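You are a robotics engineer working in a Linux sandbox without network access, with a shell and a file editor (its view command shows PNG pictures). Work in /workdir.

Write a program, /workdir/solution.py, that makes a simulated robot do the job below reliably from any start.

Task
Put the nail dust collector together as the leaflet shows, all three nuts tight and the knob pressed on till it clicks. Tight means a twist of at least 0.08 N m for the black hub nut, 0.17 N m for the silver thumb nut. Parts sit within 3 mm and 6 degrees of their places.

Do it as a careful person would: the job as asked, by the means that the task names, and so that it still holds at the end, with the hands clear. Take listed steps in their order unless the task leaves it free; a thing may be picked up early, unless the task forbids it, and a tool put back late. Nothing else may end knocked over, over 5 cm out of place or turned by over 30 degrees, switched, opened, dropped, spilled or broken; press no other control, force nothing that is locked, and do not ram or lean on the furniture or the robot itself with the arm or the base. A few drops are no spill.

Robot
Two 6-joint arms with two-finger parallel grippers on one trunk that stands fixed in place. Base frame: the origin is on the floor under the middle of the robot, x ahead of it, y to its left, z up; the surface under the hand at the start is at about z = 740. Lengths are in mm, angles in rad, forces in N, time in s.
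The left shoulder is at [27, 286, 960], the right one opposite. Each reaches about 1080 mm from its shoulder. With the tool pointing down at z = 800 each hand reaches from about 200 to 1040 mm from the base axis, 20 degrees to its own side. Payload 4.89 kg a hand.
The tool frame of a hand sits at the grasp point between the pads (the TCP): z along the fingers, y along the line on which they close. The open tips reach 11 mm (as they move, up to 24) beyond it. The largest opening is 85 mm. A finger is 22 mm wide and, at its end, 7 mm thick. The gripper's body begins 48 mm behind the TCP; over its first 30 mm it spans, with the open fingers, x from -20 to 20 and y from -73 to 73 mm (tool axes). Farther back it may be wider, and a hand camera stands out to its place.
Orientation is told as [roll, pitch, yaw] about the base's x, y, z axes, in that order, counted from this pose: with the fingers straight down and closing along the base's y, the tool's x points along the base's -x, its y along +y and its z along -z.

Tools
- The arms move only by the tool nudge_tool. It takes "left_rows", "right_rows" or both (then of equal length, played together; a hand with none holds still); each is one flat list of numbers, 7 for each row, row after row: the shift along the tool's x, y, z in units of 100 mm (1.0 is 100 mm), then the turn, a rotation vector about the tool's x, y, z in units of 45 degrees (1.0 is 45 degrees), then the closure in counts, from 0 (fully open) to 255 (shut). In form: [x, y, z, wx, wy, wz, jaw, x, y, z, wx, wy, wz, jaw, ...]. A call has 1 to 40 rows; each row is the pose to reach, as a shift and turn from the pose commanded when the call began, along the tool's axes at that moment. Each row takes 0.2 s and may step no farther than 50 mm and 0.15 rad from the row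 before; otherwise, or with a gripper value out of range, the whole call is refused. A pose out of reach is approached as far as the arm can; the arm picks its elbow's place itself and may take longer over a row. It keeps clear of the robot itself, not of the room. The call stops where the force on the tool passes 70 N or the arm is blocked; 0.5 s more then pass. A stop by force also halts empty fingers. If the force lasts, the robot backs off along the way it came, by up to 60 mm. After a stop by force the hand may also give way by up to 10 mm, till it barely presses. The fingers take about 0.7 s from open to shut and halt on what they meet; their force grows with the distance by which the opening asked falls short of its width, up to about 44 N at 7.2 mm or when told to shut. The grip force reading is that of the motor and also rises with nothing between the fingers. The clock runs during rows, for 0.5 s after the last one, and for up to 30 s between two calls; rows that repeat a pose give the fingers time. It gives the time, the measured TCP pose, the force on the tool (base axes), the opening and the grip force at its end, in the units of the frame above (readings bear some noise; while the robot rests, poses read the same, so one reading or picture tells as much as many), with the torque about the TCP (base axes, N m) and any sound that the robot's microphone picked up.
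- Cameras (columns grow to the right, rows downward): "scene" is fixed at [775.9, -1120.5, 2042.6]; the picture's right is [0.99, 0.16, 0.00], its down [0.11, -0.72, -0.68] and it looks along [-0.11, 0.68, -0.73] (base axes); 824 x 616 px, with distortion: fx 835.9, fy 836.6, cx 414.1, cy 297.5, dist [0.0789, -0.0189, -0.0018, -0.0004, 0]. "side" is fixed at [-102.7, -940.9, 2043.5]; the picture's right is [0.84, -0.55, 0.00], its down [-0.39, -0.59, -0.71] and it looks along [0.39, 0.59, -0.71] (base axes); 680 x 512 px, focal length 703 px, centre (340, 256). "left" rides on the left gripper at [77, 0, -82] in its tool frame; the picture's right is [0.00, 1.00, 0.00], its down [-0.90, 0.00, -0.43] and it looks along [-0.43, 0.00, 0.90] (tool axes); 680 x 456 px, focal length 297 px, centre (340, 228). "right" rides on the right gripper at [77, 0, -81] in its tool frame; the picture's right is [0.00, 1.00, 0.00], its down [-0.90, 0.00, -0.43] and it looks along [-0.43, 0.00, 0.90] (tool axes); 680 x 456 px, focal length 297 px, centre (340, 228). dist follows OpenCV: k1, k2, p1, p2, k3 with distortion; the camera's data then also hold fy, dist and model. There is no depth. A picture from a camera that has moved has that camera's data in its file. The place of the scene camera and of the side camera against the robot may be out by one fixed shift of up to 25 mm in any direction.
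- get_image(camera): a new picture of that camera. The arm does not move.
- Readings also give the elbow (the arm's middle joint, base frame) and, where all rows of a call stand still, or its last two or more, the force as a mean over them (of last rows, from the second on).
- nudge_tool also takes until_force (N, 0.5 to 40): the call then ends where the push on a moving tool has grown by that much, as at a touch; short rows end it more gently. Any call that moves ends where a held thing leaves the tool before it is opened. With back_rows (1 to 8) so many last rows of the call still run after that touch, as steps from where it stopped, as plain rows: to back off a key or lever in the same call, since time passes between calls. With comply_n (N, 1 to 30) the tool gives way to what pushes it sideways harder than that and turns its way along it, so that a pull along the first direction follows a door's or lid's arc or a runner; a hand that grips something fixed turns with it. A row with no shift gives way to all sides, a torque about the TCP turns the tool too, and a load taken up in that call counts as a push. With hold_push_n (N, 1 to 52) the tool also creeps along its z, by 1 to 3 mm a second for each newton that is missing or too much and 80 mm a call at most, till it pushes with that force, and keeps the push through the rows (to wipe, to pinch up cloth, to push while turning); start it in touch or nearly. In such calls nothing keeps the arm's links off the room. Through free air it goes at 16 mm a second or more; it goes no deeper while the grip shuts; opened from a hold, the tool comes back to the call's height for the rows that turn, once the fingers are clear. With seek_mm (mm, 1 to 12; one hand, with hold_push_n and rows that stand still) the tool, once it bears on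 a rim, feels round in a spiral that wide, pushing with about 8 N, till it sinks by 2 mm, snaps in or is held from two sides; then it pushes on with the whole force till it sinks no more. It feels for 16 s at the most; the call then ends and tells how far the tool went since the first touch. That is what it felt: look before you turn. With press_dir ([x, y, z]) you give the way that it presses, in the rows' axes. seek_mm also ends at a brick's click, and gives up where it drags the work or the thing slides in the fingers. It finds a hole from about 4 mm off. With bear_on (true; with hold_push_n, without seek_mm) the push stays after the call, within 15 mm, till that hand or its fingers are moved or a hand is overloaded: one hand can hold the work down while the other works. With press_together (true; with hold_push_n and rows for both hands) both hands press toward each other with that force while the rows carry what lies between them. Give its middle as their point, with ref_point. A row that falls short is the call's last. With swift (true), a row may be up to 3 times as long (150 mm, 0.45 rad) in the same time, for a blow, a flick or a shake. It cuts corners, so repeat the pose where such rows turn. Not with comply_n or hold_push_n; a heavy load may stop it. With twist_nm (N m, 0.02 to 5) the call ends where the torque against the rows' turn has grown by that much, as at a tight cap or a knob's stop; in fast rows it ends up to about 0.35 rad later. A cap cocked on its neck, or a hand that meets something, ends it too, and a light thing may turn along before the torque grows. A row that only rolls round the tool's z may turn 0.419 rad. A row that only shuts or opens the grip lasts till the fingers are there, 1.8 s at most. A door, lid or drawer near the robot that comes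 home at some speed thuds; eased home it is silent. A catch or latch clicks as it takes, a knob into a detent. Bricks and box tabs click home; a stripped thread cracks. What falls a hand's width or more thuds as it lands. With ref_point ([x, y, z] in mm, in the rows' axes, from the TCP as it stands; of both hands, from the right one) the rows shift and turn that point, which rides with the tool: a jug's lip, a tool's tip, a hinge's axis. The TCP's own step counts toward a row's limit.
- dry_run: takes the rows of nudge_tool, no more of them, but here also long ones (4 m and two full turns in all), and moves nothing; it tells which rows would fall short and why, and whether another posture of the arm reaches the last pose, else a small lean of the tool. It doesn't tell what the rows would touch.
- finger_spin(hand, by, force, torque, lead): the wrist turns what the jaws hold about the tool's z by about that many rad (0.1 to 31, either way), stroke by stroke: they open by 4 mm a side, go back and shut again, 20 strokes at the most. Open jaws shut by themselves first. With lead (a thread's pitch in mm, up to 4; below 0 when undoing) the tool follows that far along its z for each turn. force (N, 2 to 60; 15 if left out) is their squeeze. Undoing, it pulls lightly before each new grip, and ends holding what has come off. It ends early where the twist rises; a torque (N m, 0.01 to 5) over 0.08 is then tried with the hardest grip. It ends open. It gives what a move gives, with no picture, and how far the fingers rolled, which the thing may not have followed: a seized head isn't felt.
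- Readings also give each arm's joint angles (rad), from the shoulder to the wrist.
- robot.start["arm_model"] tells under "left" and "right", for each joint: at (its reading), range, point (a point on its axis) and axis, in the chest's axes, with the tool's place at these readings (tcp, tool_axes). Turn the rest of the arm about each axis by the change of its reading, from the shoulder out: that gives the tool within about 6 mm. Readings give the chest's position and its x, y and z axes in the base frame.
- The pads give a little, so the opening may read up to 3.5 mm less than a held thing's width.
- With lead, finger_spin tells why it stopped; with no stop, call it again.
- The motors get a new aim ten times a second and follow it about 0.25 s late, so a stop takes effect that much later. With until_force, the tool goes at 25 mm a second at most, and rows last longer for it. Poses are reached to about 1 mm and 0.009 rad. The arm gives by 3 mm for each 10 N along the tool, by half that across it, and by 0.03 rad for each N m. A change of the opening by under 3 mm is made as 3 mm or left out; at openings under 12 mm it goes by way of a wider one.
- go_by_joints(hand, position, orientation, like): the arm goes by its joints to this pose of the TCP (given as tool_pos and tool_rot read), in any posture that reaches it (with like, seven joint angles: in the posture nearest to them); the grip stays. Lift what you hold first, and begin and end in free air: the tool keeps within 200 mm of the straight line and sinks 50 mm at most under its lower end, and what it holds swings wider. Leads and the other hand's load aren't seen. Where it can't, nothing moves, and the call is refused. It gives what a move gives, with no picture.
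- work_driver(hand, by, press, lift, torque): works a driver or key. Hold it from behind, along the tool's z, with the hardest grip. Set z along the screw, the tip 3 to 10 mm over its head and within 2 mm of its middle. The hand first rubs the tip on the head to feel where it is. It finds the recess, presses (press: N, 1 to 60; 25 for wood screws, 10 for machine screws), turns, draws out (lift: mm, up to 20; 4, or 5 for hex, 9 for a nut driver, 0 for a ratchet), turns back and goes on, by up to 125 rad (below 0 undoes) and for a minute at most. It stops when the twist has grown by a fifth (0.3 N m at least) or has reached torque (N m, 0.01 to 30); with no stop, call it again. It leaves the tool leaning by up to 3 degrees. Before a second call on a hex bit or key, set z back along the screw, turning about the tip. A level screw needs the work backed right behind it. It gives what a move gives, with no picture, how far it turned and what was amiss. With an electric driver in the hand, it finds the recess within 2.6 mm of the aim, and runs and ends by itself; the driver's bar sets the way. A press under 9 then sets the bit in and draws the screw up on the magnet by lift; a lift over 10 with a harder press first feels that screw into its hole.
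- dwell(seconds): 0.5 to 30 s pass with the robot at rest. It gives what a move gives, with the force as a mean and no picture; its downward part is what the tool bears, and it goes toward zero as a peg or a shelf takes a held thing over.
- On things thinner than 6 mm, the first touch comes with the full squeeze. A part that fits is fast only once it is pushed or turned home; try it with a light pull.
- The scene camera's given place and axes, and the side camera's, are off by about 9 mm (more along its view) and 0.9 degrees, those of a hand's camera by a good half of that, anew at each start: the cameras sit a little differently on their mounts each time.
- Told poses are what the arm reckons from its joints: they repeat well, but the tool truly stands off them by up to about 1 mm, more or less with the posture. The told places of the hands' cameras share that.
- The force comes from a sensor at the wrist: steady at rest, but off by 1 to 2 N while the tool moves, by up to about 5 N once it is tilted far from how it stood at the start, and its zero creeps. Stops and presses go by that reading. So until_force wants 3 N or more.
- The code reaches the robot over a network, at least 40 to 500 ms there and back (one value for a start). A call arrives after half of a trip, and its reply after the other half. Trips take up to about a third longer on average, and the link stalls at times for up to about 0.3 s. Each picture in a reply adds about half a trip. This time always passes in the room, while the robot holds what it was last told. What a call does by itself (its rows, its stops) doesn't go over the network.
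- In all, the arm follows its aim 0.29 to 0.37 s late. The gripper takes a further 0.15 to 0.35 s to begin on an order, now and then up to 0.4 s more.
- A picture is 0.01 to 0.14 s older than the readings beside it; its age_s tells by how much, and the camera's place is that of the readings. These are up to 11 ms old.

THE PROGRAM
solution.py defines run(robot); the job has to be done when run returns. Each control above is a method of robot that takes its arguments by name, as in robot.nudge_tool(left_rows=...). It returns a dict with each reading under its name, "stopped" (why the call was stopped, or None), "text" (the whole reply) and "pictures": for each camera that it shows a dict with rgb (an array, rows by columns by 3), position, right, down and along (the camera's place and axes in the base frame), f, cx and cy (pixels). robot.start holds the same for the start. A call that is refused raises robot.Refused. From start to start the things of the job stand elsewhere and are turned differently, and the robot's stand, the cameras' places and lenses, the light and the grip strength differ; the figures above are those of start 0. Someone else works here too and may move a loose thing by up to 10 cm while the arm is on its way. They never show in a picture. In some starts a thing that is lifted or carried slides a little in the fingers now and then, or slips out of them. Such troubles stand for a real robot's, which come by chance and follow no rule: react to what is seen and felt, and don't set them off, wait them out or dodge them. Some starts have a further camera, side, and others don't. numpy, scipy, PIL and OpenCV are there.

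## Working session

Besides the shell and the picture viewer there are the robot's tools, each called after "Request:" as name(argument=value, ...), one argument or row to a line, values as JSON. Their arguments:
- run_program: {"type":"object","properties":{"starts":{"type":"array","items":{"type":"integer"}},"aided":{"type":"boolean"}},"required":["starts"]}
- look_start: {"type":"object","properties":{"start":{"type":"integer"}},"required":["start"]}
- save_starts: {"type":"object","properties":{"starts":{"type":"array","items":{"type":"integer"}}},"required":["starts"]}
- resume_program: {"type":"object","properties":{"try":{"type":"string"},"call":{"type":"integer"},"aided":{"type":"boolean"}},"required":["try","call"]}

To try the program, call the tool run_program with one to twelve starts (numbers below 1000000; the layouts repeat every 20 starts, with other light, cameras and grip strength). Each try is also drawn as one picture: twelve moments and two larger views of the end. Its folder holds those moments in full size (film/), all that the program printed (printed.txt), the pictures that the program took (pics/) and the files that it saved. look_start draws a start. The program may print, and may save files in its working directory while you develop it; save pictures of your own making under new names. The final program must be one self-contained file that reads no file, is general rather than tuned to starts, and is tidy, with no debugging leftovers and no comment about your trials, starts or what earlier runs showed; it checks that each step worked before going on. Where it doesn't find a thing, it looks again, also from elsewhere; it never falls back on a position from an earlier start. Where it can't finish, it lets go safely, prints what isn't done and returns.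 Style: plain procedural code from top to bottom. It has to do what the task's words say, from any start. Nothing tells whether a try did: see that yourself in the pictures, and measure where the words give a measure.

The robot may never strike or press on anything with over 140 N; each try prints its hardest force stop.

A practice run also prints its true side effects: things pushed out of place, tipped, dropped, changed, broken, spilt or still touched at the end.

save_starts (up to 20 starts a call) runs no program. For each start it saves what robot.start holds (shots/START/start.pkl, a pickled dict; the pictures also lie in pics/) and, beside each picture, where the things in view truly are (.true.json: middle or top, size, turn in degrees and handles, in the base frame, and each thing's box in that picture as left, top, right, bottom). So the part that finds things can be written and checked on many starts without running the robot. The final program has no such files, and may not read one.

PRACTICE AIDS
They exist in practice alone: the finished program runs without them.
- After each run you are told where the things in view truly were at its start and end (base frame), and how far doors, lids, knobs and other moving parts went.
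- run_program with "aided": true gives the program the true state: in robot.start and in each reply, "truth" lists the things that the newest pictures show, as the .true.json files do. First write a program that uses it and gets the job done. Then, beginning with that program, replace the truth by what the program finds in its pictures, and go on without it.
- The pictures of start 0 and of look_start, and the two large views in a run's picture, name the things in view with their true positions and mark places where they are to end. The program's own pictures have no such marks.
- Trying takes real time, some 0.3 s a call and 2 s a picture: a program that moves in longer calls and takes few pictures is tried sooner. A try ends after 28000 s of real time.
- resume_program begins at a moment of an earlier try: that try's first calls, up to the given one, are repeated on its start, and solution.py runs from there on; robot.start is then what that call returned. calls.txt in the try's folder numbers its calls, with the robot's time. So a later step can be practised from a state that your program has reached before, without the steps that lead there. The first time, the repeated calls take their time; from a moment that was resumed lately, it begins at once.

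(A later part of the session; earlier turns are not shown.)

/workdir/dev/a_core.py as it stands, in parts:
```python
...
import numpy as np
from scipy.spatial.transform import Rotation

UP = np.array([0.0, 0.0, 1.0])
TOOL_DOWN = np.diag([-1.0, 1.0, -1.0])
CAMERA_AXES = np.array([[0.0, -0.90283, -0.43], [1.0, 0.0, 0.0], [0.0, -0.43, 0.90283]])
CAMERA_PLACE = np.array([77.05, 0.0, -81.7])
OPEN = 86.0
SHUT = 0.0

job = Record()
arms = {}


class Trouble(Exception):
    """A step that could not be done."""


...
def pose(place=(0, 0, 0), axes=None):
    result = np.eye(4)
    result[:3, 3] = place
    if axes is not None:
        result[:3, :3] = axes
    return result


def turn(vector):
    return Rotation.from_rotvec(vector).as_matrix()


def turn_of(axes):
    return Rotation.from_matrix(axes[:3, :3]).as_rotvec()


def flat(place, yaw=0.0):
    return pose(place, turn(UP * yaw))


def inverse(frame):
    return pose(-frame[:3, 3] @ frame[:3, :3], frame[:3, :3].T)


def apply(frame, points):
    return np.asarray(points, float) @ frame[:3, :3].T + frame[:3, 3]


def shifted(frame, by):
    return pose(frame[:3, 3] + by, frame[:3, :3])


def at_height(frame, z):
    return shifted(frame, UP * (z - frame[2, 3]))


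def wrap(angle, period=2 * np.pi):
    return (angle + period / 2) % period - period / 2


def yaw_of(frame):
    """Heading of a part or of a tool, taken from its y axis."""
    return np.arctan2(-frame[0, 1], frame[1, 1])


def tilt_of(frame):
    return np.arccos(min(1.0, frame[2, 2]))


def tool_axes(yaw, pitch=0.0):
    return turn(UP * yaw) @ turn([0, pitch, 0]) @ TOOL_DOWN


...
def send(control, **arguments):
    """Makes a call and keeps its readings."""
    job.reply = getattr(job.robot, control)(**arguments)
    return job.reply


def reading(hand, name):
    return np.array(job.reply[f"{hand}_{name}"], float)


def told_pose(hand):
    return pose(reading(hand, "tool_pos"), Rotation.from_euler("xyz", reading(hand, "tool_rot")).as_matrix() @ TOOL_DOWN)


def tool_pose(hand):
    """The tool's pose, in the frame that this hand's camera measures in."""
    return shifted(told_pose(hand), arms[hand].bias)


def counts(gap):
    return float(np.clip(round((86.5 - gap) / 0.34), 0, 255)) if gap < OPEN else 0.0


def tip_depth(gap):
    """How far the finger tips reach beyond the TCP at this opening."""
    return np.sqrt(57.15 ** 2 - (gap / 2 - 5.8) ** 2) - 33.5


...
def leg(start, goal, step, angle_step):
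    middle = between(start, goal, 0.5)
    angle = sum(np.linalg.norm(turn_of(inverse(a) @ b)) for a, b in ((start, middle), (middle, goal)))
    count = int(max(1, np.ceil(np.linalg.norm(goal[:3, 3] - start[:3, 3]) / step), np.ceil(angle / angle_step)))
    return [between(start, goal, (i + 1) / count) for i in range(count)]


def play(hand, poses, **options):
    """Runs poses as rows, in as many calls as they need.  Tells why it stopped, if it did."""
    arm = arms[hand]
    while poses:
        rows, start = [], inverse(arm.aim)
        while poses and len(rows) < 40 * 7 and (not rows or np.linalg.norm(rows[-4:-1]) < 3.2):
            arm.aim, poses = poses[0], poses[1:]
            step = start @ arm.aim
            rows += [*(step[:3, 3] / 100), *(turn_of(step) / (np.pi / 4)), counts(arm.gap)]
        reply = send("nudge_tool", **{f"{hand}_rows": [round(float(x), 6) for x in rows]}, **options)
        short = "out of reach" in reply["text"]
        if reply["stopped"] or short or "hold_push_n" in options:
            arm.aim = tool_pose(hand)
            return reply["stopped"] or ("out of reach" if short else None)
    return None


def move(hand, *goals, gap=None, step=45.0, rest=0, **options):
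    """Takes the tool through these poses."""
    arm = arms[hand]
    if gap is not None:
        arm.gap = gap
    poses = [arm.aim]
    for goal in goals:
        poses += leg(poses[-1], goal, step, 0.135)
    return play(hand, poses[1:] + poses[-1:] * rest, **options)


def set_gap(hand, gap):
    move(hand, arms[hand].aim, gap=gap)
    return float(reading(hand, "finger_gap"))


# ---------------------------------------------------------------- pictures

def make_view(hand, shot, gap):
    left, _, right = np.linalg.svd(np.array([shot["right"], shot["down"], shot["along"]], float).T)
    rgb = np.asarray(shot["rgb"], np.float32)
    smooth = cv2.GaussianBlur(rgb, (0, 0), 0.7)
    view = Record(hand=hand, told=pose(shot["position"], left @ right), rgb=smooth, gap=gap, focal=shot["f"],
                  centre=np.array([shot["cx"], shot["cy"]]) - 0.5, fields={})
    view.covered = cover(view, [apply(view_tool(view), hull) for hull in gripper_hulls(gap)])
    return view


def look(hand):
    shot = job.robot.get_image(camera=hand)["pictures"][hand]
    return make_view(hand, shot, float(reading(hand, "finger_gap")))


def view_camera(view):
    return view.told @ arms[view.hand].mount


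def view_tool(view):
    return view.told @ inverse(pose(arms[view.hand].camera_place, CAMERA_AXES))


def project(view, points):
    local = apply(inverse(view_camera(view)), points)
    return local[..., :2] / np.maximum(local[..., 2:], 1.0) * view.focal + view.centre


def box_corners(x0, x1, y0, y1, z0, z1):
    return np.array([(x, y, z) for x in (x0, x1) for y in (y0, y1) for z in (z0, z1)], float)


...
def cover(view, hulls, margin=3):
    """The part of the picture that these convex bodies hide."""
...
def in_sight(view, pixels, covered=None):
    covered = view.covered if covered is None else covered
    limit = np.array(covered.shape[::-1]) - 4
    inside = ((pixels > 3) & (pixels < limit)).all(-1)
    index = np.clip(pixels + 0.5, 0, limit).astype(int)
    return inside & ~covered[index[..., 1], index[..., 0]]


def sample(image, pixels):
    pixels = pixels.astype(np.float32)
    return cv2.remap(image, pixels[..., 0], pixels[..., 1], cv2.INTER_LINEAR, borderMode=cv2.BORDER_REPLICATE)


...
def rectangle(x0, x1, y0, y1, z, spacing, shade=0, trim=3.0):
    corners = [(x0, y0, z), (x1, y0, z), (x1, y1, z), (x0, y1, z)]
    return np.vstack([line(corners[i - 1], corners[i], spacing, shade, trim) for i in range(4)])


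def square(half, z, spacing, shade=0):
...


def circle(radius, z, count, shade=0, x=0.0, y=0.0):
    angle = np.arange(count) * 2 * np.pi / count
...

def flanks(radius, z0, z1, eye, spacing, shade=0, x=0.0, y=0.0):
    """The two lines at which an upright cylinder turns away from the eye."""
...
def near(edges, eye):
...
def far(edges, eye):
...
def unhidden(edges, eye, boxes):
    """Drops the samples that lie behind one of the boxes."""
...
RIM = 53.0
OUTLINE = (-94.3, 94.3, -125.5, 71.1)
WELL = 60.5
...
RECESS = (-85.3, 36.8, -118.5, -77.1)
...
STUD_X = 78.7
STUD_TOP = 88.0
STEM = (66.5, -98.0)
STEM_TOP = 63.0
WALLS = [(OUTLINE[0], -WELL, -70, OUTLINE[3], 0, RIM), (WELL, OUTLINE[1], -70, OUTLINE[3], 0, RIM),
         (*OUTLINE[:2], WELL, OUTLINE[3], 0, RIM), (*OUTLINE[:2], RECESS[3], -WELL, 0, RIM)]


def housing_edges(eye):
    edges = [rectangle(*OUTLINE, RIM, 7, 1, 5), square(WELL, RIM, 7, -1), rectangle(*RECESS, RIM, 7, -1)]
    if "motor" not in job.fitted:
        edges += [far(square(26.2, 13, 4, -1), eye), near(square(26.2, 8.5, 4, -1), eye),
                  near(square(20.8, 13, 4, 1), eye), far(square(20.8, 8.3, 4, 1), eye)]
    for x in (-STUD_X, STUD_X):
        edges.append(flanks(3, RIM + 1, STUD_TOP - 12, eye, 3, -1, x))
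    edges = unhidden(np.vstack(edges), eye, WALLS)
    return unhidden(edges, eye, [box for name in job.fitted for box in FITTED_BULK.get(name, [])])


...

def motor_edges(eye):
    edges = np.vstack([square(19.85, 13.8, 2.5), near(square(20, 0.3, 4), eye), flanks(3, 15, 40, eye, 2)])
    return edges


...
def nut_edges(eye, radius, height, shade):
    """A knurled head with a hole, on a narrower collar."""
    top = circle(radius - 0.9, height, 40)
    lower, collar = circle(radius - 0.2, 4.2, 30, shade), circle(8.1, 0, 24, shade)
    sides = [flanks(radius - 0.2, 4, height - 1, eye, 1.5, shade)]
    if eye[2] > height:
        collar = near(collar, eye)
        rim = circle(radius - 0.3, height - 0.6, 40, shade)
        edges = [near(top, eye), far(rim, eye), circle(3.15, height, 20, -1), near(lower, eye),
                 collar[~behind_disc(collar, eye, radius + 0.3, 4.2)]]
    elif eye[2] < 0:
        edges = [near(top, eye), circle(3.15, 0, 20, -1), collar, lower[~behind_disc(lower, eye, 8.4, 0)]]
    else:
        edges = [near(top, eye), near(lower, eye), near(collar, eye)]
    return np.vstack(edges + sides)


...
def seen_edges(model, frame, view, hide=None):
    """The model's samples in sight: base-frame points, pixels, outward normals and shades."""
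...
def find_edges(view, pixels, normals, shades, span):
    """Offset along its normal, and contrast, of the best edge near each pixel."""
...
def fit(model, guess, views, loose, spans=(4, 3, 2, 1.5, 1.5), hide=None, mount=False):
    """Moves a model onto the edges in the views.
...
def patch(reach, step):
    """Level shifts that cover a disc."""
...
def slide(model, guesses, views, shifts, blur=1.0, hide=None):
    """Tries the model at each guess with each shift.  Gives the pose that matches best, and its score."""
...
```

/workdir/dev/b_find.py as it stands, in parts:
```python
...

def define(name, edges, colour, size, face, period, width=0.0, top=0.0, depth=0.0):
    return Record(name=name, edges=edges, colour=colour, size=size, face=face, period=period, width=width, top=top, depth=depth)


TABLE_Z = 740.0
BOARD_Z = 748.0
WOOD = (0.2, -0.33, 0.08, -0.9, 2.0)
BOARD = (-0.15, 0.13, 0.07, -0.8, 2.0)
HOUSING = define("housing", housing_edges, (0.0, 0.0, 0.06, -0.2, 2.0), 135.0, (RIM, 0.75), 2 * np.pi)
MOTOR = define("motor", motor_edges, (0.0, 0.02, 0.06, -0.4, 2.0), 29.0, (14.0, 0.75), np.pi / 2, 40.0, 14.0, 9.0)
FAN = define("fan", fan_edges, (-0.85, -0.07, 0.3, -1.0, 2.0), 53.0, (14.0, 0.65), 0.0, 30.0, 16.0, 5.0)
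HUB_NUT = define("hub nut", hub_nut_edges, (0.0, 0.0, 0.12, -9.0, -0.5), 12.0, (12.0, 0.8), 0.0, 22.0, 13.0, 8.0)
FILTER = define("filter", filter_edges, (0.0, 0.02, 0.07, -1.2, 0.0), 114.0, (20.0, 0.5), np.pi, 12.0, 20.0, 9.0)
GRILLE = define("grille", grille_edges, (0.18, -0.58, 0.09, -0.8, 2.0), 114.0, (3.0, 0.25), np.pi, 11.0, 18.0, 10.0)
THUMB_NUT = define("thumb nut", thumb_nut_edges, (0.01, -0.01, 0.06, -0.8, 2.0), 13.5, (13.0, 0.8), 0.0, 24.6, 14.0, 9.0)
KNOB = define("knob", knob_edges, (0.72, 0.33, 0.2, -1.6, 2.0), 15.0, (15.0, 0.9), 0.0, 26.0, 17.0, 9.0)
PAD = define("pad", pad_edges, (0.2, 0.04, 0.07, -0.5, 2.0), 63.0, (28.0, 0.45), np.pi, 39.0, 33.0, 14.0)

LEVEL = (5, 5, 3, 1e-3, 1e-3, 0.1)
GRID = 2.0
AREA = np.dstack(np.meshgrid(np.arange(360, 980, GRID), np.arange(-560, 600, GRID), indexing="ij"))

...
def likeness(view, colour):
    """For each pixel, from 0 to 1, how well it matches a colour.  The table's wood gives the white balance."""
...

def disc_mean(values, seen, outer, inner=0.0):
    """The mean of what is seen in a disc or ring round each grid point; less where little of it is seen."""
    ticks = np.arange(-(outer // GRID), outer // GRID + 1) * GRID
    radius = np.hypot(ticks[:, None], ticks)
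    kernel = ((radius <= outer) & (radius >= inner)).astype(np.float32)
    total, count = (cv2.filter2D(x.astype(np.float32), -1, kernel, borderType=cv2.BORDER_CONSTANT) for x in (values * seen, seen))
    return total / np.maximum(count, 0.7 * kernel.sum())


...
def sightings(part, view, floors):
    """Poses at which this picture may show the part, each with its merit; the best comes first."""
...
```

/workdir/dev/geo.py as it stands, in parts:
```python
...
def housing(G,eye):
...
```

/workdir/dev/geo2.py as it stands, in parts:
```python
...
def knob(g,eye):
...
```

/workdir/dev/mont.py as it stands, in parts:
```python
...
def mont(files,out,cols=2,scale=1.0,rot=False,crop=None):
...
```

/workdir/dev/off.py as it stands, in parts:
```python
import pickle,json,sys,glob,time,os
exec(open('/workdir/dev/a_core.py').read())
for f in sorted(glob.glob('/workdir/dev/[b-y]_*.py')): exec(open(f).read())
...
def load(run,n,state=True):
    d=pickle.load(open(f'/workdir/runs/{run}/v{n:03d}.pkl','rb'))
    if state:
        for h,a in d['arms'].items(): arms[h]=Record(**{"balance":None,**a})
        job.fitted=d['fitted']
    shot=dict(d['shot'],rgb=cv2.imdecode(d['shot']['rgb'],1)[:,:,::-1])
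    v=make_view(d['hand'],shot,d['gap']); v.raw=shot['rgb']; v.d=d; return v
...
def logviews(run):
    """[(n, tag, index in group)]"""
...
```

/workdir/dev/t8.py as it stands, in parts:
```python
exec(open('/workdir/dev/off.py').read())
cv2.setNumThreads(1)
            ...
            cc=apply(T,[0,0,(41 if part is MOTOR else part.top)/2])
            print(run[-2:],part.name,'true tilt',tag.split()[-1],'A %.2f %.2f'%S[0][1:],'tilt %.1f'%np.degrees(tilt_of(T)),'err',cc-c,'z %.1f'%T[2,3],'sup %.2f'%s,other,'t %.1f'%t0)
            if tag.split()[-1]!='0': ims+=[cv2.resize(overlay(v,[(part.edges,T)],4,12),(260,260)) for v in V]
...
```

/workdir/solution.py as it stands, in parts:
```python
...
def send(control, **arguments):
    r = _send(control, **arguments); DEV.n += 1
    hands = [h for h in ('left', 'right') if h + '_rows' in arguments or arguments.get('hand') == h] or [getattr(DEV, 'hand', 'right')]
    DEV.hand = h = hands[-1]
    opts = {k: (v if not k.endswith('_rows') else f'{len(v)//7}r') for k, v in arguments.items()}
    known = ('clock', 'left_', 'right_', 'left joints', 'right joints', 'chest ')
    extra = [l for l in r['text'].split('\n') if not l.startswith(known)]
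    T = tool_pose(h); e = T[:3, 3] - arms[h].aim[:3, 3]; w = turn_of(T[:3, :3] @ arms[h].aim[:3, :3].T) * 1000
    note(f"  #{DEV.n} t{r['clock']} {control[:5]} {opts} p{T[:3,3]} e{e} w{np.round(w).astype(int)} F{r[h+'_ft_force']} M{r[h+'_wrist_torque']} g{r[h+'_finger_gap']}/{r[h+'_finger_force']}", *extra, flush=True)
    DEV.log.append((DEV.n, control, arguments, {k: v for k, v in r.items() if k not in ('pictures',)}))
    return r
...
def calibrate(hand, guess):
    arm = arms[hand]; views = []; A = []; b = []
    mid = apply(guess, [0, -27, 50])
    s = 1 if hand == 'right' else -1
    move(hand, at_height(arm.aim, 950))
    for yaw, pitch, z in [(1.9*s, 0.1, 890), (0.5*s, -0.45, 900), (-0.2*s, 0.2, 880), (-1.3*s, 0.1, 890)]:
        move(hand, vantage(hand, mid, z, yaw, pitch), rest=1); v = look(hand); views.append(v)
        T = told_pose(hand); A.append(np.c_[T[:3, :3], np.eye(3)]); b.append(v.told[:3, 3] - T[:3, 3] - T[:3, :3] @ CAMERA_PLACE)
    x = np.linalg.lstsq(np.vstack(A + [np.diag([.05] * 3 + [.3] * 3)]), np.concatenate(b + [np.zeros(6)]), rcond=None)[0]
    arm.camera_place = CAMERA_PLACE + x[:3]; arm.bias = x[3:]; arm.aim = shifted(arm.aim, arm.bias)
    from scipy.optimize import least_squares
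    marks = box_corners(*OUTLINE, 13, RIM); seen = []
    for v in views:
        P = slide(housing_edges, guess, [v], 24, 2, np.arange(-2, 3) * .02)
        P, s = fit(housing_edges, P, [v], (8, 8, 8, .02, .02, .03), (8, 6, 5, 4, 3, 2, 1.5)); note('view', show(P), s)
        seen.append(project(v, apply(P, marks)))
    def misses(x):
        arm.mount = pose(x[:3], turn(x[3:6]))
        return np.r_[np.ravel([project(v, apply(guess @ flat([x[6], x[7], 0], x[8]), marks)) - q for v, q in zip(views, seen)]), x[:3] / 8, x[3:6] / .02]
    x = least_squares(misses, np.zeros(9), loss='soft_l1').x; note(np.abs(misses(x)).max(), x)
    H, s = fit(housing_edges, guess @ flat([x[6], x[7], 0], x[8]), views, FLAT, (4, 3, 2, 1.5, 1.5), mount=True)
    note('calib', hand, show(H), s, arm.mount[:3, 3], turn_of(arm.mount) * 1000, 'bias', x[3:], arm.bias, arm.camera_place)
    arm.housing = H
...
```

View /tmp/m.png

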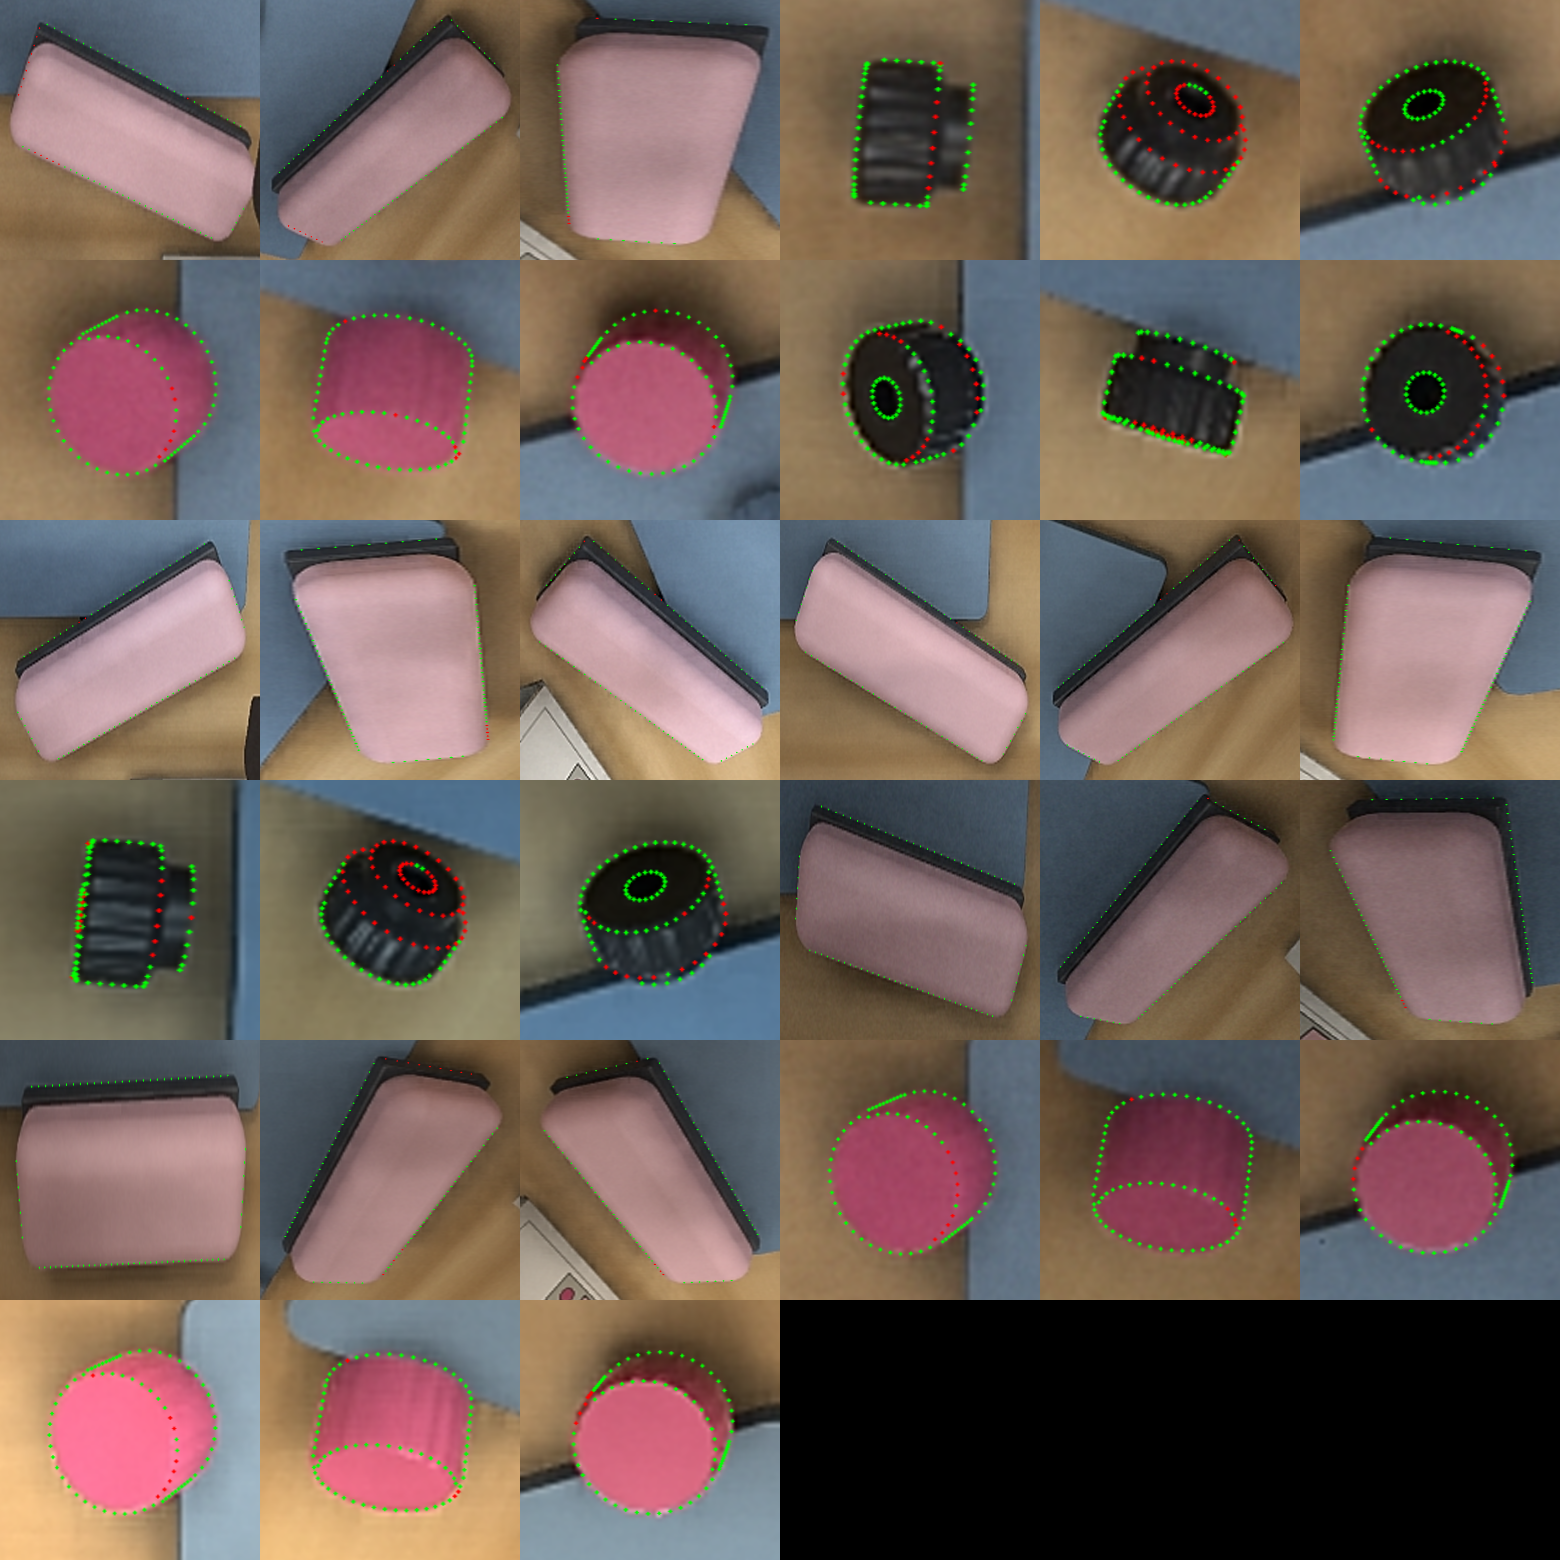

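```bash
cd /workdir; python3 - <<'E'
s=open('dev/a_core.py').read()
s=s.replace("""    lower, collar = circle(radius - 0.2, 4.2, 30, shade), circle(8.1, 0, 24, shade)
""","""    lower, collar = circle(radius - 0.2, 4.2, 30, shade * np.sign(eye[2] - 4.2)), circle(8.0, 0, 24, shade * np.sign(eye[2]))
""").replace("circle(3.15, 0, 20, -1), collar","circle(3.15, 0, 20, 1), collar")
open('dev/a_core.py','w').write(s)
E
cat > /tmp/a.py <<'E'
exec(open('/workdir/dev/off.py').read())
ims=[]
for run in sorted(os.listdir('/workdir/runs')):
    if not run.startswith('007'): continue
    L=logviews(run); load(run,L[-1][0]); likeness(load(run,L[1][0],False),WOOD)
    for n,tag,k in L:
        if 'thumb' in tag and k==0:
            v=load(run,n,False); c=np.array(eval(tag[tag.index('['):tag.index(']')+1])); p=project(v,c).astype(int)
            crop=lambda a:cv2.resize(cv2.copyMakeBorder(a,60,60,60,60,0)[p[1]+25:p[1]+95,p[0]+25:p[0]+95][::-1,::-1],None,fx=2,fy=2,interpolation=cv2.INTER_CUBIC)
            S=[s for s in sightings(THUMB_NUT,v,[744]) if np.hypot(*(s[0][:2,3]-c[:2]))<25]
            im=crop(v.raw[:,:,::-1]); cv2.putText(im,run[-2:]+(' %.2f %.2f'%S[0][1:] if S else ''),(3,14),0,.5,(0,0,255))
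            ims+=[im,crop(cv2.cvtColor((likeness(v,THUMB_NUT.colour)*255).astype(np.uint8),cv2.COLOR_GRAY2BGR))]
mont(ims,'/tmp/m.png',8,1.0)
E
python3 /tmp/a.py
```

```text
(no output)
```

View /tmp/m.png

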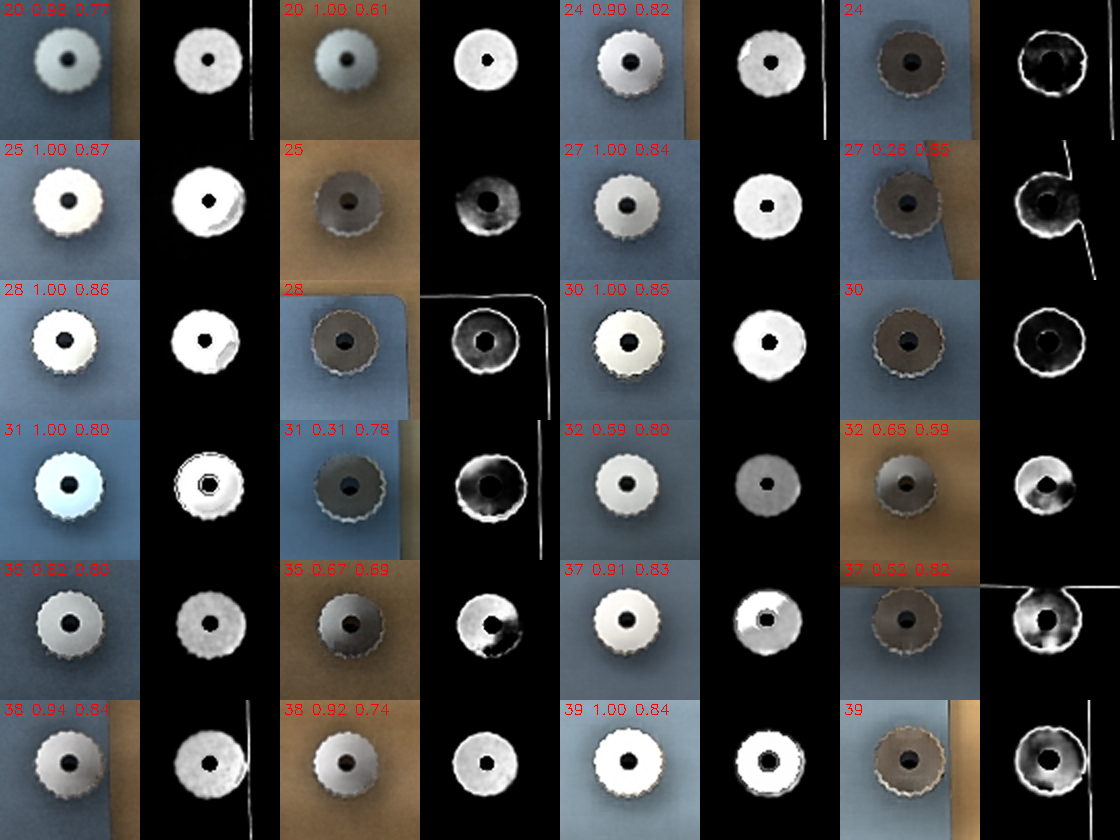

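```bash
cd /workdir; grep -n -E "look|HOUSING|OVER|LEFT" runs/006_start14/printed.txt | sed -n '24,44p' | cut -c1-120; cat > /tmp/a.py <<'E'
exec(open('/workdir/dev/off.py').read())
import re
ims=[]
for run,idx in (('006_start14',2),('006_start3',0),('006_start13',2),('006_start13',1)):
    L=open(f'/workdir/runs/{run}/printed.txt').read().split('\n'); k=[i for i,l in enumerate(L) if l.startswith('OVER')][idx]
    ns=[int(l.split()[0][1:]) for l in L[:k] if ' look ' in l][-2:]
    for n in ns:
        v=load(run,n); ims.append(cv2.resize(v.raw[::-1,::-1,::-1][90:330,190:490],None,fx=1.4,fy=1.4,interpolation=cv2.INTER_CUBIC))
mont(ims,'/tmp/m.png',4,1.0)
E
python3 /tmp/a.py
```

```text
66:HOUSING [626.17  99.41 740.86] yaw -85.0 tilt 0.0 0.39429834485054016
68:  #50 look left tool [625.65  98.14 862.56] yaw 4.3 tilt 0.2
69:OVER [-0.42 -1.   91.41] yaw 179.9 tilt 0.2 0.8428571224212646
72:LEFT 15.426437449648574
73:  #52 look left tool [625.95  97.52 860.25] yaw 4.4 tilt 0.3
75:LEFT 1.526437449648597
76:  #54 look left tool [622.74  95.68 846.35] yaw 3.5 tilt 0.8
80:  #58 look left tool [622.97  96.08 915.95] yaw 3.4 tilt 0.7
82:HOUSING [626.6   97.57 740.78] yaw -86.0 tilt 0.0 0.4324324429035187
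87:  #63 look right tool [599.11  97.06 887.75] yaw 108.9 tilt 5.8
89:  #65 look right tool [534.36  60.02 893.55] yaw 28.7 tilt 25.8
91:  #67 look right tool [599.58  95.05 888.21] yaw -74.4 tilt 5.5
93:  #69 look right tool [612.59  93.14 877.83] yaw -11.3 tilt 11.6
101:  #71 look right tool [ 636.71 -217.77  821.21] yaw 0.1 tilt 11.3
103:  #73 look right tool [ 616.13 -216.49  817.04] yaw 0.1 tilt 0.0
110:  #79 look right tool [ 617.14 -216.23  884.87] yaw 0.1 tilt 0.2
113:  #81 look right tool [628.24  17.05 871.37] yaw 85.8 tilt 0.1
114:HOUSING [623.76  96.73 740.45] yaw -86.6 tilt 0.1 0.7456868886947632
116:  #83 look right tool [628.66  16.83 860.02] yaw 85.8 tilt 0.5
117:OVER [78.91  0.23 91.34] yaw 154.3 tilt 0.3 0.9636363387107849
120:LEFT 2.4006551970309147
```

View /tmp/m.png

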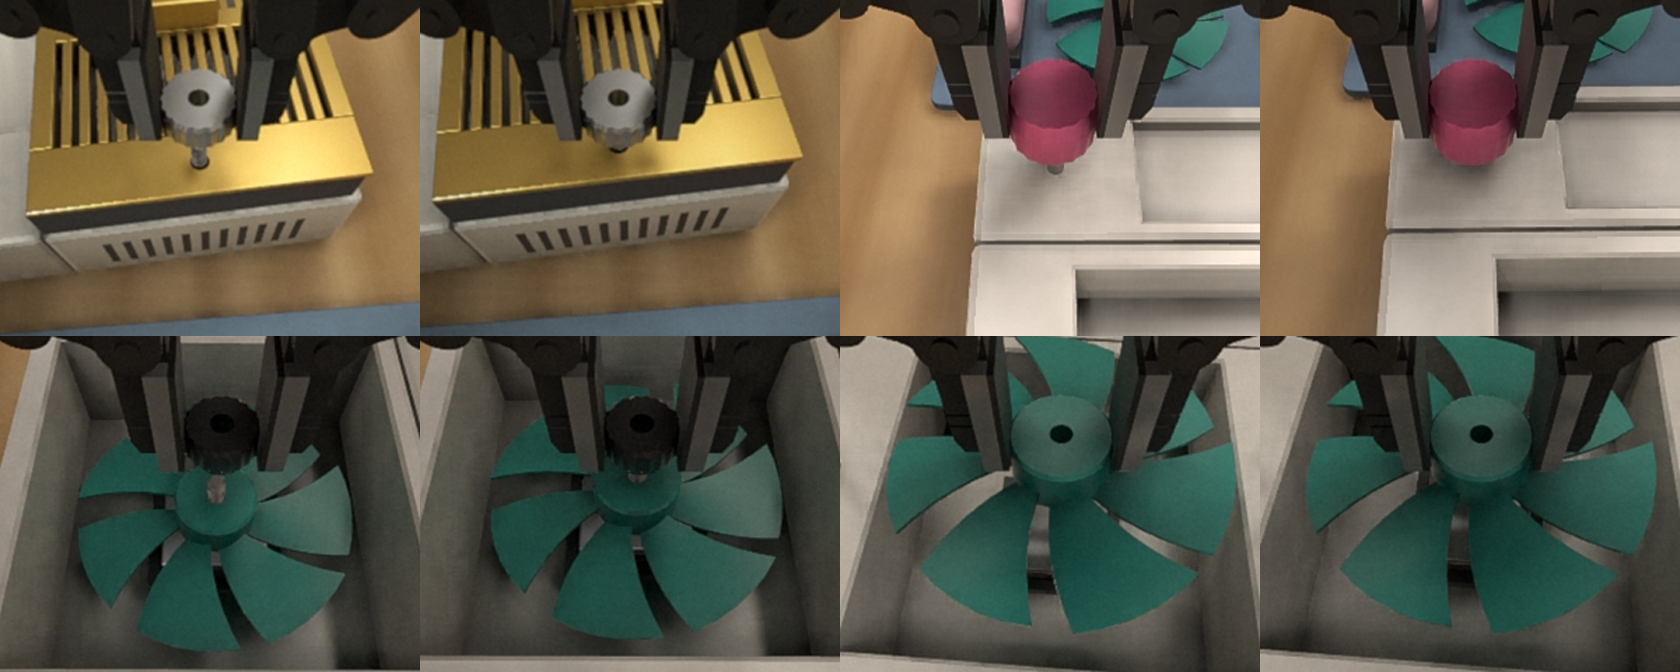

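```bash
cd /workdir; python3 - <<'E'
s=open('dev/a_core.py').read()
s=s.replace("from scipy.spatial.transform import Rotation","from scipy.optimize import least_squares\nfrom scipy.spatial.transform import Rotation")
s=s.replace('''    job.reply = getattr(job.robot, control)(**arguments)
''','''    job.reply = getattr(job.robot, control)(**arguments)
    job.heard += str(job.reply.get("heard") or "")
''')
i=s.index('def play(hand'); j=s.index('# ---------------------------------------------------------------- pictures')
s=s[:i]+'''def move(hand, *goals, gap=None, step=45.0, rest=0, **options):
    """Takes the tool through these poses.  Tells whether a touch that was asked for ended it."""
    arm = arms[hand]
    arm.gap = arm.gap if gap is None else gap
    poses = [arm.aim]
    for goal in goals:
        poses += leg(poses[-1], goal, step, 0.135)
    poses = poses[1:] + poses[-1:] * rest
    while poses:
        rows, start = [], arm.aim
        while poses and len(rows) < 40 * 7 and (not rows or np.linalg.norm(rows[-4:-1]) < 3.2):
            arm.aim, poses = poses[0], poses[1:]
            change = inverse(start) @ arm.aim
            rows += [*(change[:3, 3] / 100), *(turn_of(change) / (np.pi / 4)), counts(arm.gap)]
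        reply = send("nudge_tool", **{f"{hand}_rows": [round(float(x), 6) for x in rows]}, **options)
        if "as much as was asked" in (reply["stopped"] or ""):
            way = arm.aim[:3, 3] - start[:3, 3]
            arm.aim = shifted(arm.aim, way * (way @ (tool_pose(hand) - arm.aim)[:3, 3]) / max(way @ way, 1e-9))
            return True
        if reply["stopped"] or "out of reach" in reply["text"]:
            arm.aim = tool_pose(hand)
            raise Trouble(reply["stopped"] or "a pose is out of reach")
    return False


def lower(hand, z, force=6, step=5.0):
    """Goes straight down to this height, or to a touch.  Tells whether it touched."""
    return move(hand, at_height(arms[hand].aim, z), step=step, until_force=force)


def travel(hand, goal, gap=None, step=45.0):
    """Goes to a pose in free air, no lower than either end, and comes to rest there."""
    arm = arms[hand]
    rise = goal[2, 3] - arm.aim[2, 3]
    move(hand, *[at_height(arm.aim, goal[2, 3])] * int(rise > 20), goal, gap=gap, step=step, rest=1)
    arm.aim = shifted(arm.aim, 0.3 * (tool_pose(hand) - arm.aim)[:3, 3])


def set_gap(hand, gap):
    move(hand, arms[hand].aim, gap=gap)
    return float(reading(hand, "finger_gap"))


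def stretch(hand, tool):
    """How far the arm's two long links must reach for this pose of the tool."""
    arm = arms[hand]
    wrist = tool[:3, 3] - 242 * tool[:3, 2] - arm.shoulder
    bearing = np.arctan2(wrist[1], wrist[0]) + arm.side * np.arcsin(min(1, 134 / np.hypot(*wrist[:2])))
    across = np.array([-np.sin(bearing), np.cos(bearing), 0])
    link = np.cross(tool[:3, 2], across)
    return np.linalg.norm(wrist + arm.side * 134 * across - 100 * link / np.linalg.norm(link))


def reaches(hand, place):
    return stretch(hand, pose([*place[:2], job.table + CLEAR + 35], TOOL_DOWN)) < REACH


def park(hand):
    travel(hand, pose([450, 520 * arms[hand].side, job.table + 210], TOOL_DOWN))
    arms[hand].parked = True


def call_on(hand):
    """Gets the other arm out of the way of this one."""
    for other in arms:
        if other != hand and not arms[other].parked:
            park(other)
    arms[hand].parked = False


'''+s[j:]
s=s.replace("SHUT = 0.0\n","SHUT = 0.0\nREACH = 805.0\nSWING = 2.2\nCLEAR = 104.0\n")
i=s.index('def housing_edges(eye):'); j=s.index('def motor_edges')
s=s[:i]+'''BODY = WALLS + [(*OUTLINE[:3], -WELL, 0, RIM), (*OUTLINE, 0, 13), (STEM[0] - 5, STEM[0] + 5, STEM[1] - 5, STEM[1] + 5, 0, STEM_TOP),
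                *[(x - 6, x + 6, -6, 6, 0, STUD_TOP) for x in (-STUD_X, STUD_X)]]
BULK = {"motor": (-20, 20, -20, 20, 0, 22), "fan": (-50, 50, -50, 50, 0, 36), "filter": (-93, 93, -68, 68, 40, 74),
        "grille": (-93, 93, -68, 68, 40, 77), "knob": (52, 81, -112, -84, RIM, 73), "pad": (-86, 38, -119, -76, 40, 81)}


def fitted_bulk():
    return [BULK[name] for name in job.fitted if name in BULK]


def housing_edges(eye):
    edges = [rectangle(*OUTLINE, RIM, 7, 1, 5), square(WELL, RIM, 7, -1), rectangle(*RECESS, RIM, 7, -1)]
    if "motor" not in job.fitted:
        edges += [far(square(26.2, 13, 4, -1), eye), near(square(26.2, 8.5, 4, -1), eye),
                  near(square(20.8, 13, 4, 1), eye), far(square(20.8, 8.3, 4, 1), eye)]
    for x in (-STUD_X, STUD_X):
        covered = "filter" in job.fitted
        edges.append(flanks(3, 77, STUD_TOP - 1, eye, 1, 0, x) if covered else flanks(3, RIM + 1, 76, eye, 3, -1, x))
    return unhidden(np.vstack(edges), eye, WALLS + fitted_bulk())


def assembly_edges(eye):
    """The housing with whatever covers it."""
    for name, model, z in (("grille", grille_edges, 74), ("filter", filter_edges, RIM)):
        if name in job.fitted:
            return np.vstack([housing_edges(eye), model(eye - UP * z) + [0, 0, z, 0, 0, 0, 0]])
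    return housing_edges(eye)


'''+s[j:]
s=s.replace("WALLS = [(OUTLINE[0]","WALLS = [(OUTLINE[0]").replace("RECESS[3], -WELL, 0, RIM)]\n\n\nBODY","RECESS[3], -WELL, 0, RIM)]\nBODY")
s=s.replace('''    edges = np.vstack([square(19.85, 13.8, 2.5), near(square(20, 0.3, 4), eye), flanks(3, 15, 40, eye, 2)])
    return edges
''','''    return np.vstack([square(19.85, 13.8, 2.5), near(square(20, 0.3, 4), eye), flanks(3, 15, 40, eye, 2)])
''')
open('dev/a_core.py','w').write(s)

s=open('dev/b_find.py').read()
s=s.replace('''THUMB_NUT = define("thumb nut", thumb_nut_edges, (0.01, -0.01, 0.06, -0.8, 2.0)''','''THUMB_NUT = define("thumb nut", thumb_nut_edges, (0.04, -0.04, 0.085, -1.2, 2.0)''')
s=s.replace("26.0, 17.0, 9.0)","26.0, 17.0, 11.0)").replace("39.0, 33.0, 14.0)","39.0, 33.0, 12.0)").replace('define("housing", housing_edges','define("housing", assembly_edges')
s=s.replace("TABLE_Z = 740.0\nBOARD_Z = 748.0\n","BOARD_TOP = 8.0\n")
i=s.index('def disc_mean')
s=s[:i]+'''def bareness(view):
    """For each pixel, how well it matches the bare table or a bare parts board."""
    return np.maximum(likeness(view, WOOD), likeness(view, BOARD))


def level_pixels(view, z):
    return project(view, np.dstack([AREA, np.full(AREA.shape[:2], z)]))


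def disc_mean(values, seen, outer, inner=0.0):
    """The mean of what is seen in a disc or ring round each grid point; less where little of it is seen."""
    ticks = np.arange(-(outer // GRID), outer // GRID + 1) * GRID
    radius = np.hypot(ticks[:, None], ticks)
    kernel = ((radius <= outer) & (radius >= inner)).astype(np.float32)
    total, count = (cv2.filter2D(x.astype(np.float32), -1, kernel, borderType=cv2.BORDER_CONSTANT) for x in (values * seen, seen))
    return total / np.maximum(count, 0.7 * kernel.sum())


def blobs(part, view, floor, wanted):
    """The places on this level, among the wanted ones, where the part's colour stands out most."""
    pixels = level_pixels(view, floor + part.face[0])
    seen, like = in_sight(view, pixels), likeness(view, part.colour)
    if part is HOUSING and "filter" in job.fitted:
        like = 1 - bareness(view)
    like, ring = sample(like, pixels), (part.size + 13, part.size + 4)
    score = wanted * (disc_mean(like, seen, 0.88 * part.size) - disc_mean(like, seen, *ring)) / part.face[1]
    if floor < job.table + BOARD_TOP and part.size < 30:
        score *= np.clip(0.4 + 1.5 * disc_mean(sample(bareness(view), pixels), seen, *ring), 0, 1)
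    found = []
    while len(found) < (2 if part.size > 50 else 4) and score.max() > 0.25:
        place = AREA[np.unravel_index(score.argmax(), score.shape)]
        found.append((np.array([*place, floor]), min(1.0, score.max())))
        score[np.linalg.norm(AREA - place, axis=2) < 1.2 * part.size] = 0
    return found


def middle_of(part, frame):
    return apply(frame, (0, (OUTLINE[2] + OUTLINE[3]) / 2 if part is HOUSING else 0, part.top / 2))


def spun(frame, angles, about):
    return [frame @ pose(about) @ flat((0, 0, 0), angle) @ pose(-about) for angle in angles]


def match_upright(part, place, view, reach):
    """The upright pose near this place that suits the picture best, and the share of its edges found."""
    middle = middle_of(part, np.eye(4)) * [1, 1, 0]
    step = 4.0 if part.size > 100 else 2.0
    angles = np.arange(0, part.period, 1.3 * step / part.size) if part.period else [0.0]
    frame, _ = slide(part.edges, spun(pose(place - middle), angles, middle), [view], patch(reach, step), step / 2)
    angles = np.arange(-2, 3) * 0.4 * step / part.size if part.period else [0.0]
    frame, _ = slide(part.edges, spun(frame, angles, middle), [view], patch(step, step / 3))
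    return fit(part.edges, frame, [view], LEVEL)


def apart(place, other):
    return np.linalg.norm(np.asarray(place)[..., :2] - np.asarray(other)[:2], axis=-1)


def sightings(part, view, wanted, floors):
    """Poses at which this picture may show the part, each with its merit."""
    found = []
    for floor in floors:
        on_housing = floor < job.table + BOARD_TOP or apart(AREA, middle_of(HOUSING, job.housing)) < 135
        for place, colour in blobs(part, view, floor, wanted & on_housing):
            frame, support = match_upright(part, place, view, 4 + part.size * (0.5 if part is GRILLE else 0.25))
            found.append((frame, colour * support))
    return found


def leanings(tilts):
    """Turns that tip a part by each of these angles, to all sides."""
    sides = [max(1, int(15 * np.sin(tilt) + 3 * (0 < tilt < 3))) for tilt in tilts]
    return [turn(tilt * np.array([np.cos(a), np.sin(a), 0]))
            for tilt, count in zip(tilts, sides) for a in np.arange(count) * 2 * np.pi / count]


def match_any(part, guess, views):
    """The pose, at any lean, that suits pictures from several sides best, and the share of its edges found."""
    small = part.size < 30
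    middle = middle_of(part, guess)
    tilts = np.radians([0, 22, 45, 68, 90, 180] if small else [0, 8, 16, 25])
    headings = yaw_of(guess) + (np.array([-4, 0, 4]) / part.size if part.period else np.zeros(1))
    step = 1.7 if small else 2.5
    shifts = np.vstack([patch(4 * step, step) + UP * step * k for k in range(-4, 5)])
    tries = [slide(part.edges, [pose(middle, lean @ turn(UP * yaw)) @ pose((0, 0, -part.top / 2)) for yaw in headings], views, shifts, step)
             for lean in leanings(tilts)]
    tries.sort(key=lambda item: -item[1])
    fits = [fit(part.edges, frame, views, FREE, (4, 3, 3, 2, 2, 1.5, 1.5)) for frame, _ in tries[:6]]
    return max(fits, key=lambda item: item[1])
'''
s=s.replace("LEVEL = (5, 5, 3, 1e-3, 1e-3, 0.1)\n","LEVEL = (5, 5, 3, 1e-3, 1e-3, 0.1)\nFREE = (4, 4, 4, 0.3, 0.3, 0.3)\n")
s=s.replace('''def define(name, edges, colour, size, face, period, width=0.0, top=0.0, depth=0.0):
    return Record(name=name, edges=edges, colour=colour, size=size, face=face, period=period, width=width, top=top, depth=depth)
''','''def define(name, edges, colour, size, face, period, width=0.0, top=0.0, depth=0.0):
    return Record(name=name, edges=edges, colour=colour, size=size, face=face, period=period, width=width, top=top, depth=depth)
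''')
open('dev/b_find.py','w').write(s)
E
cat > dev/c_look.py <<'E'


# ---------------------------------------------------------------- looking about

VIEWPOINTS = [("left", 600, 330), ("right", 600, -150), ("right", 640, -290), ("left", 640, 190), ("right", 480, -20), ("left", 520, 450)]
HOUSING_FLOORS = np.array([22.0, 38.0, 53.0, 70.0, 85.0])
EVERYWHERE = np.ones(AREA.shape[:2], bool)


def vantage(hand, point, height, yaw, pitch):
    """The pose, this high over the table, from which the camera looks at a point, as nearly as the arm can."""
    axes, z = tool_axes(yaw, pitch), job.table + height
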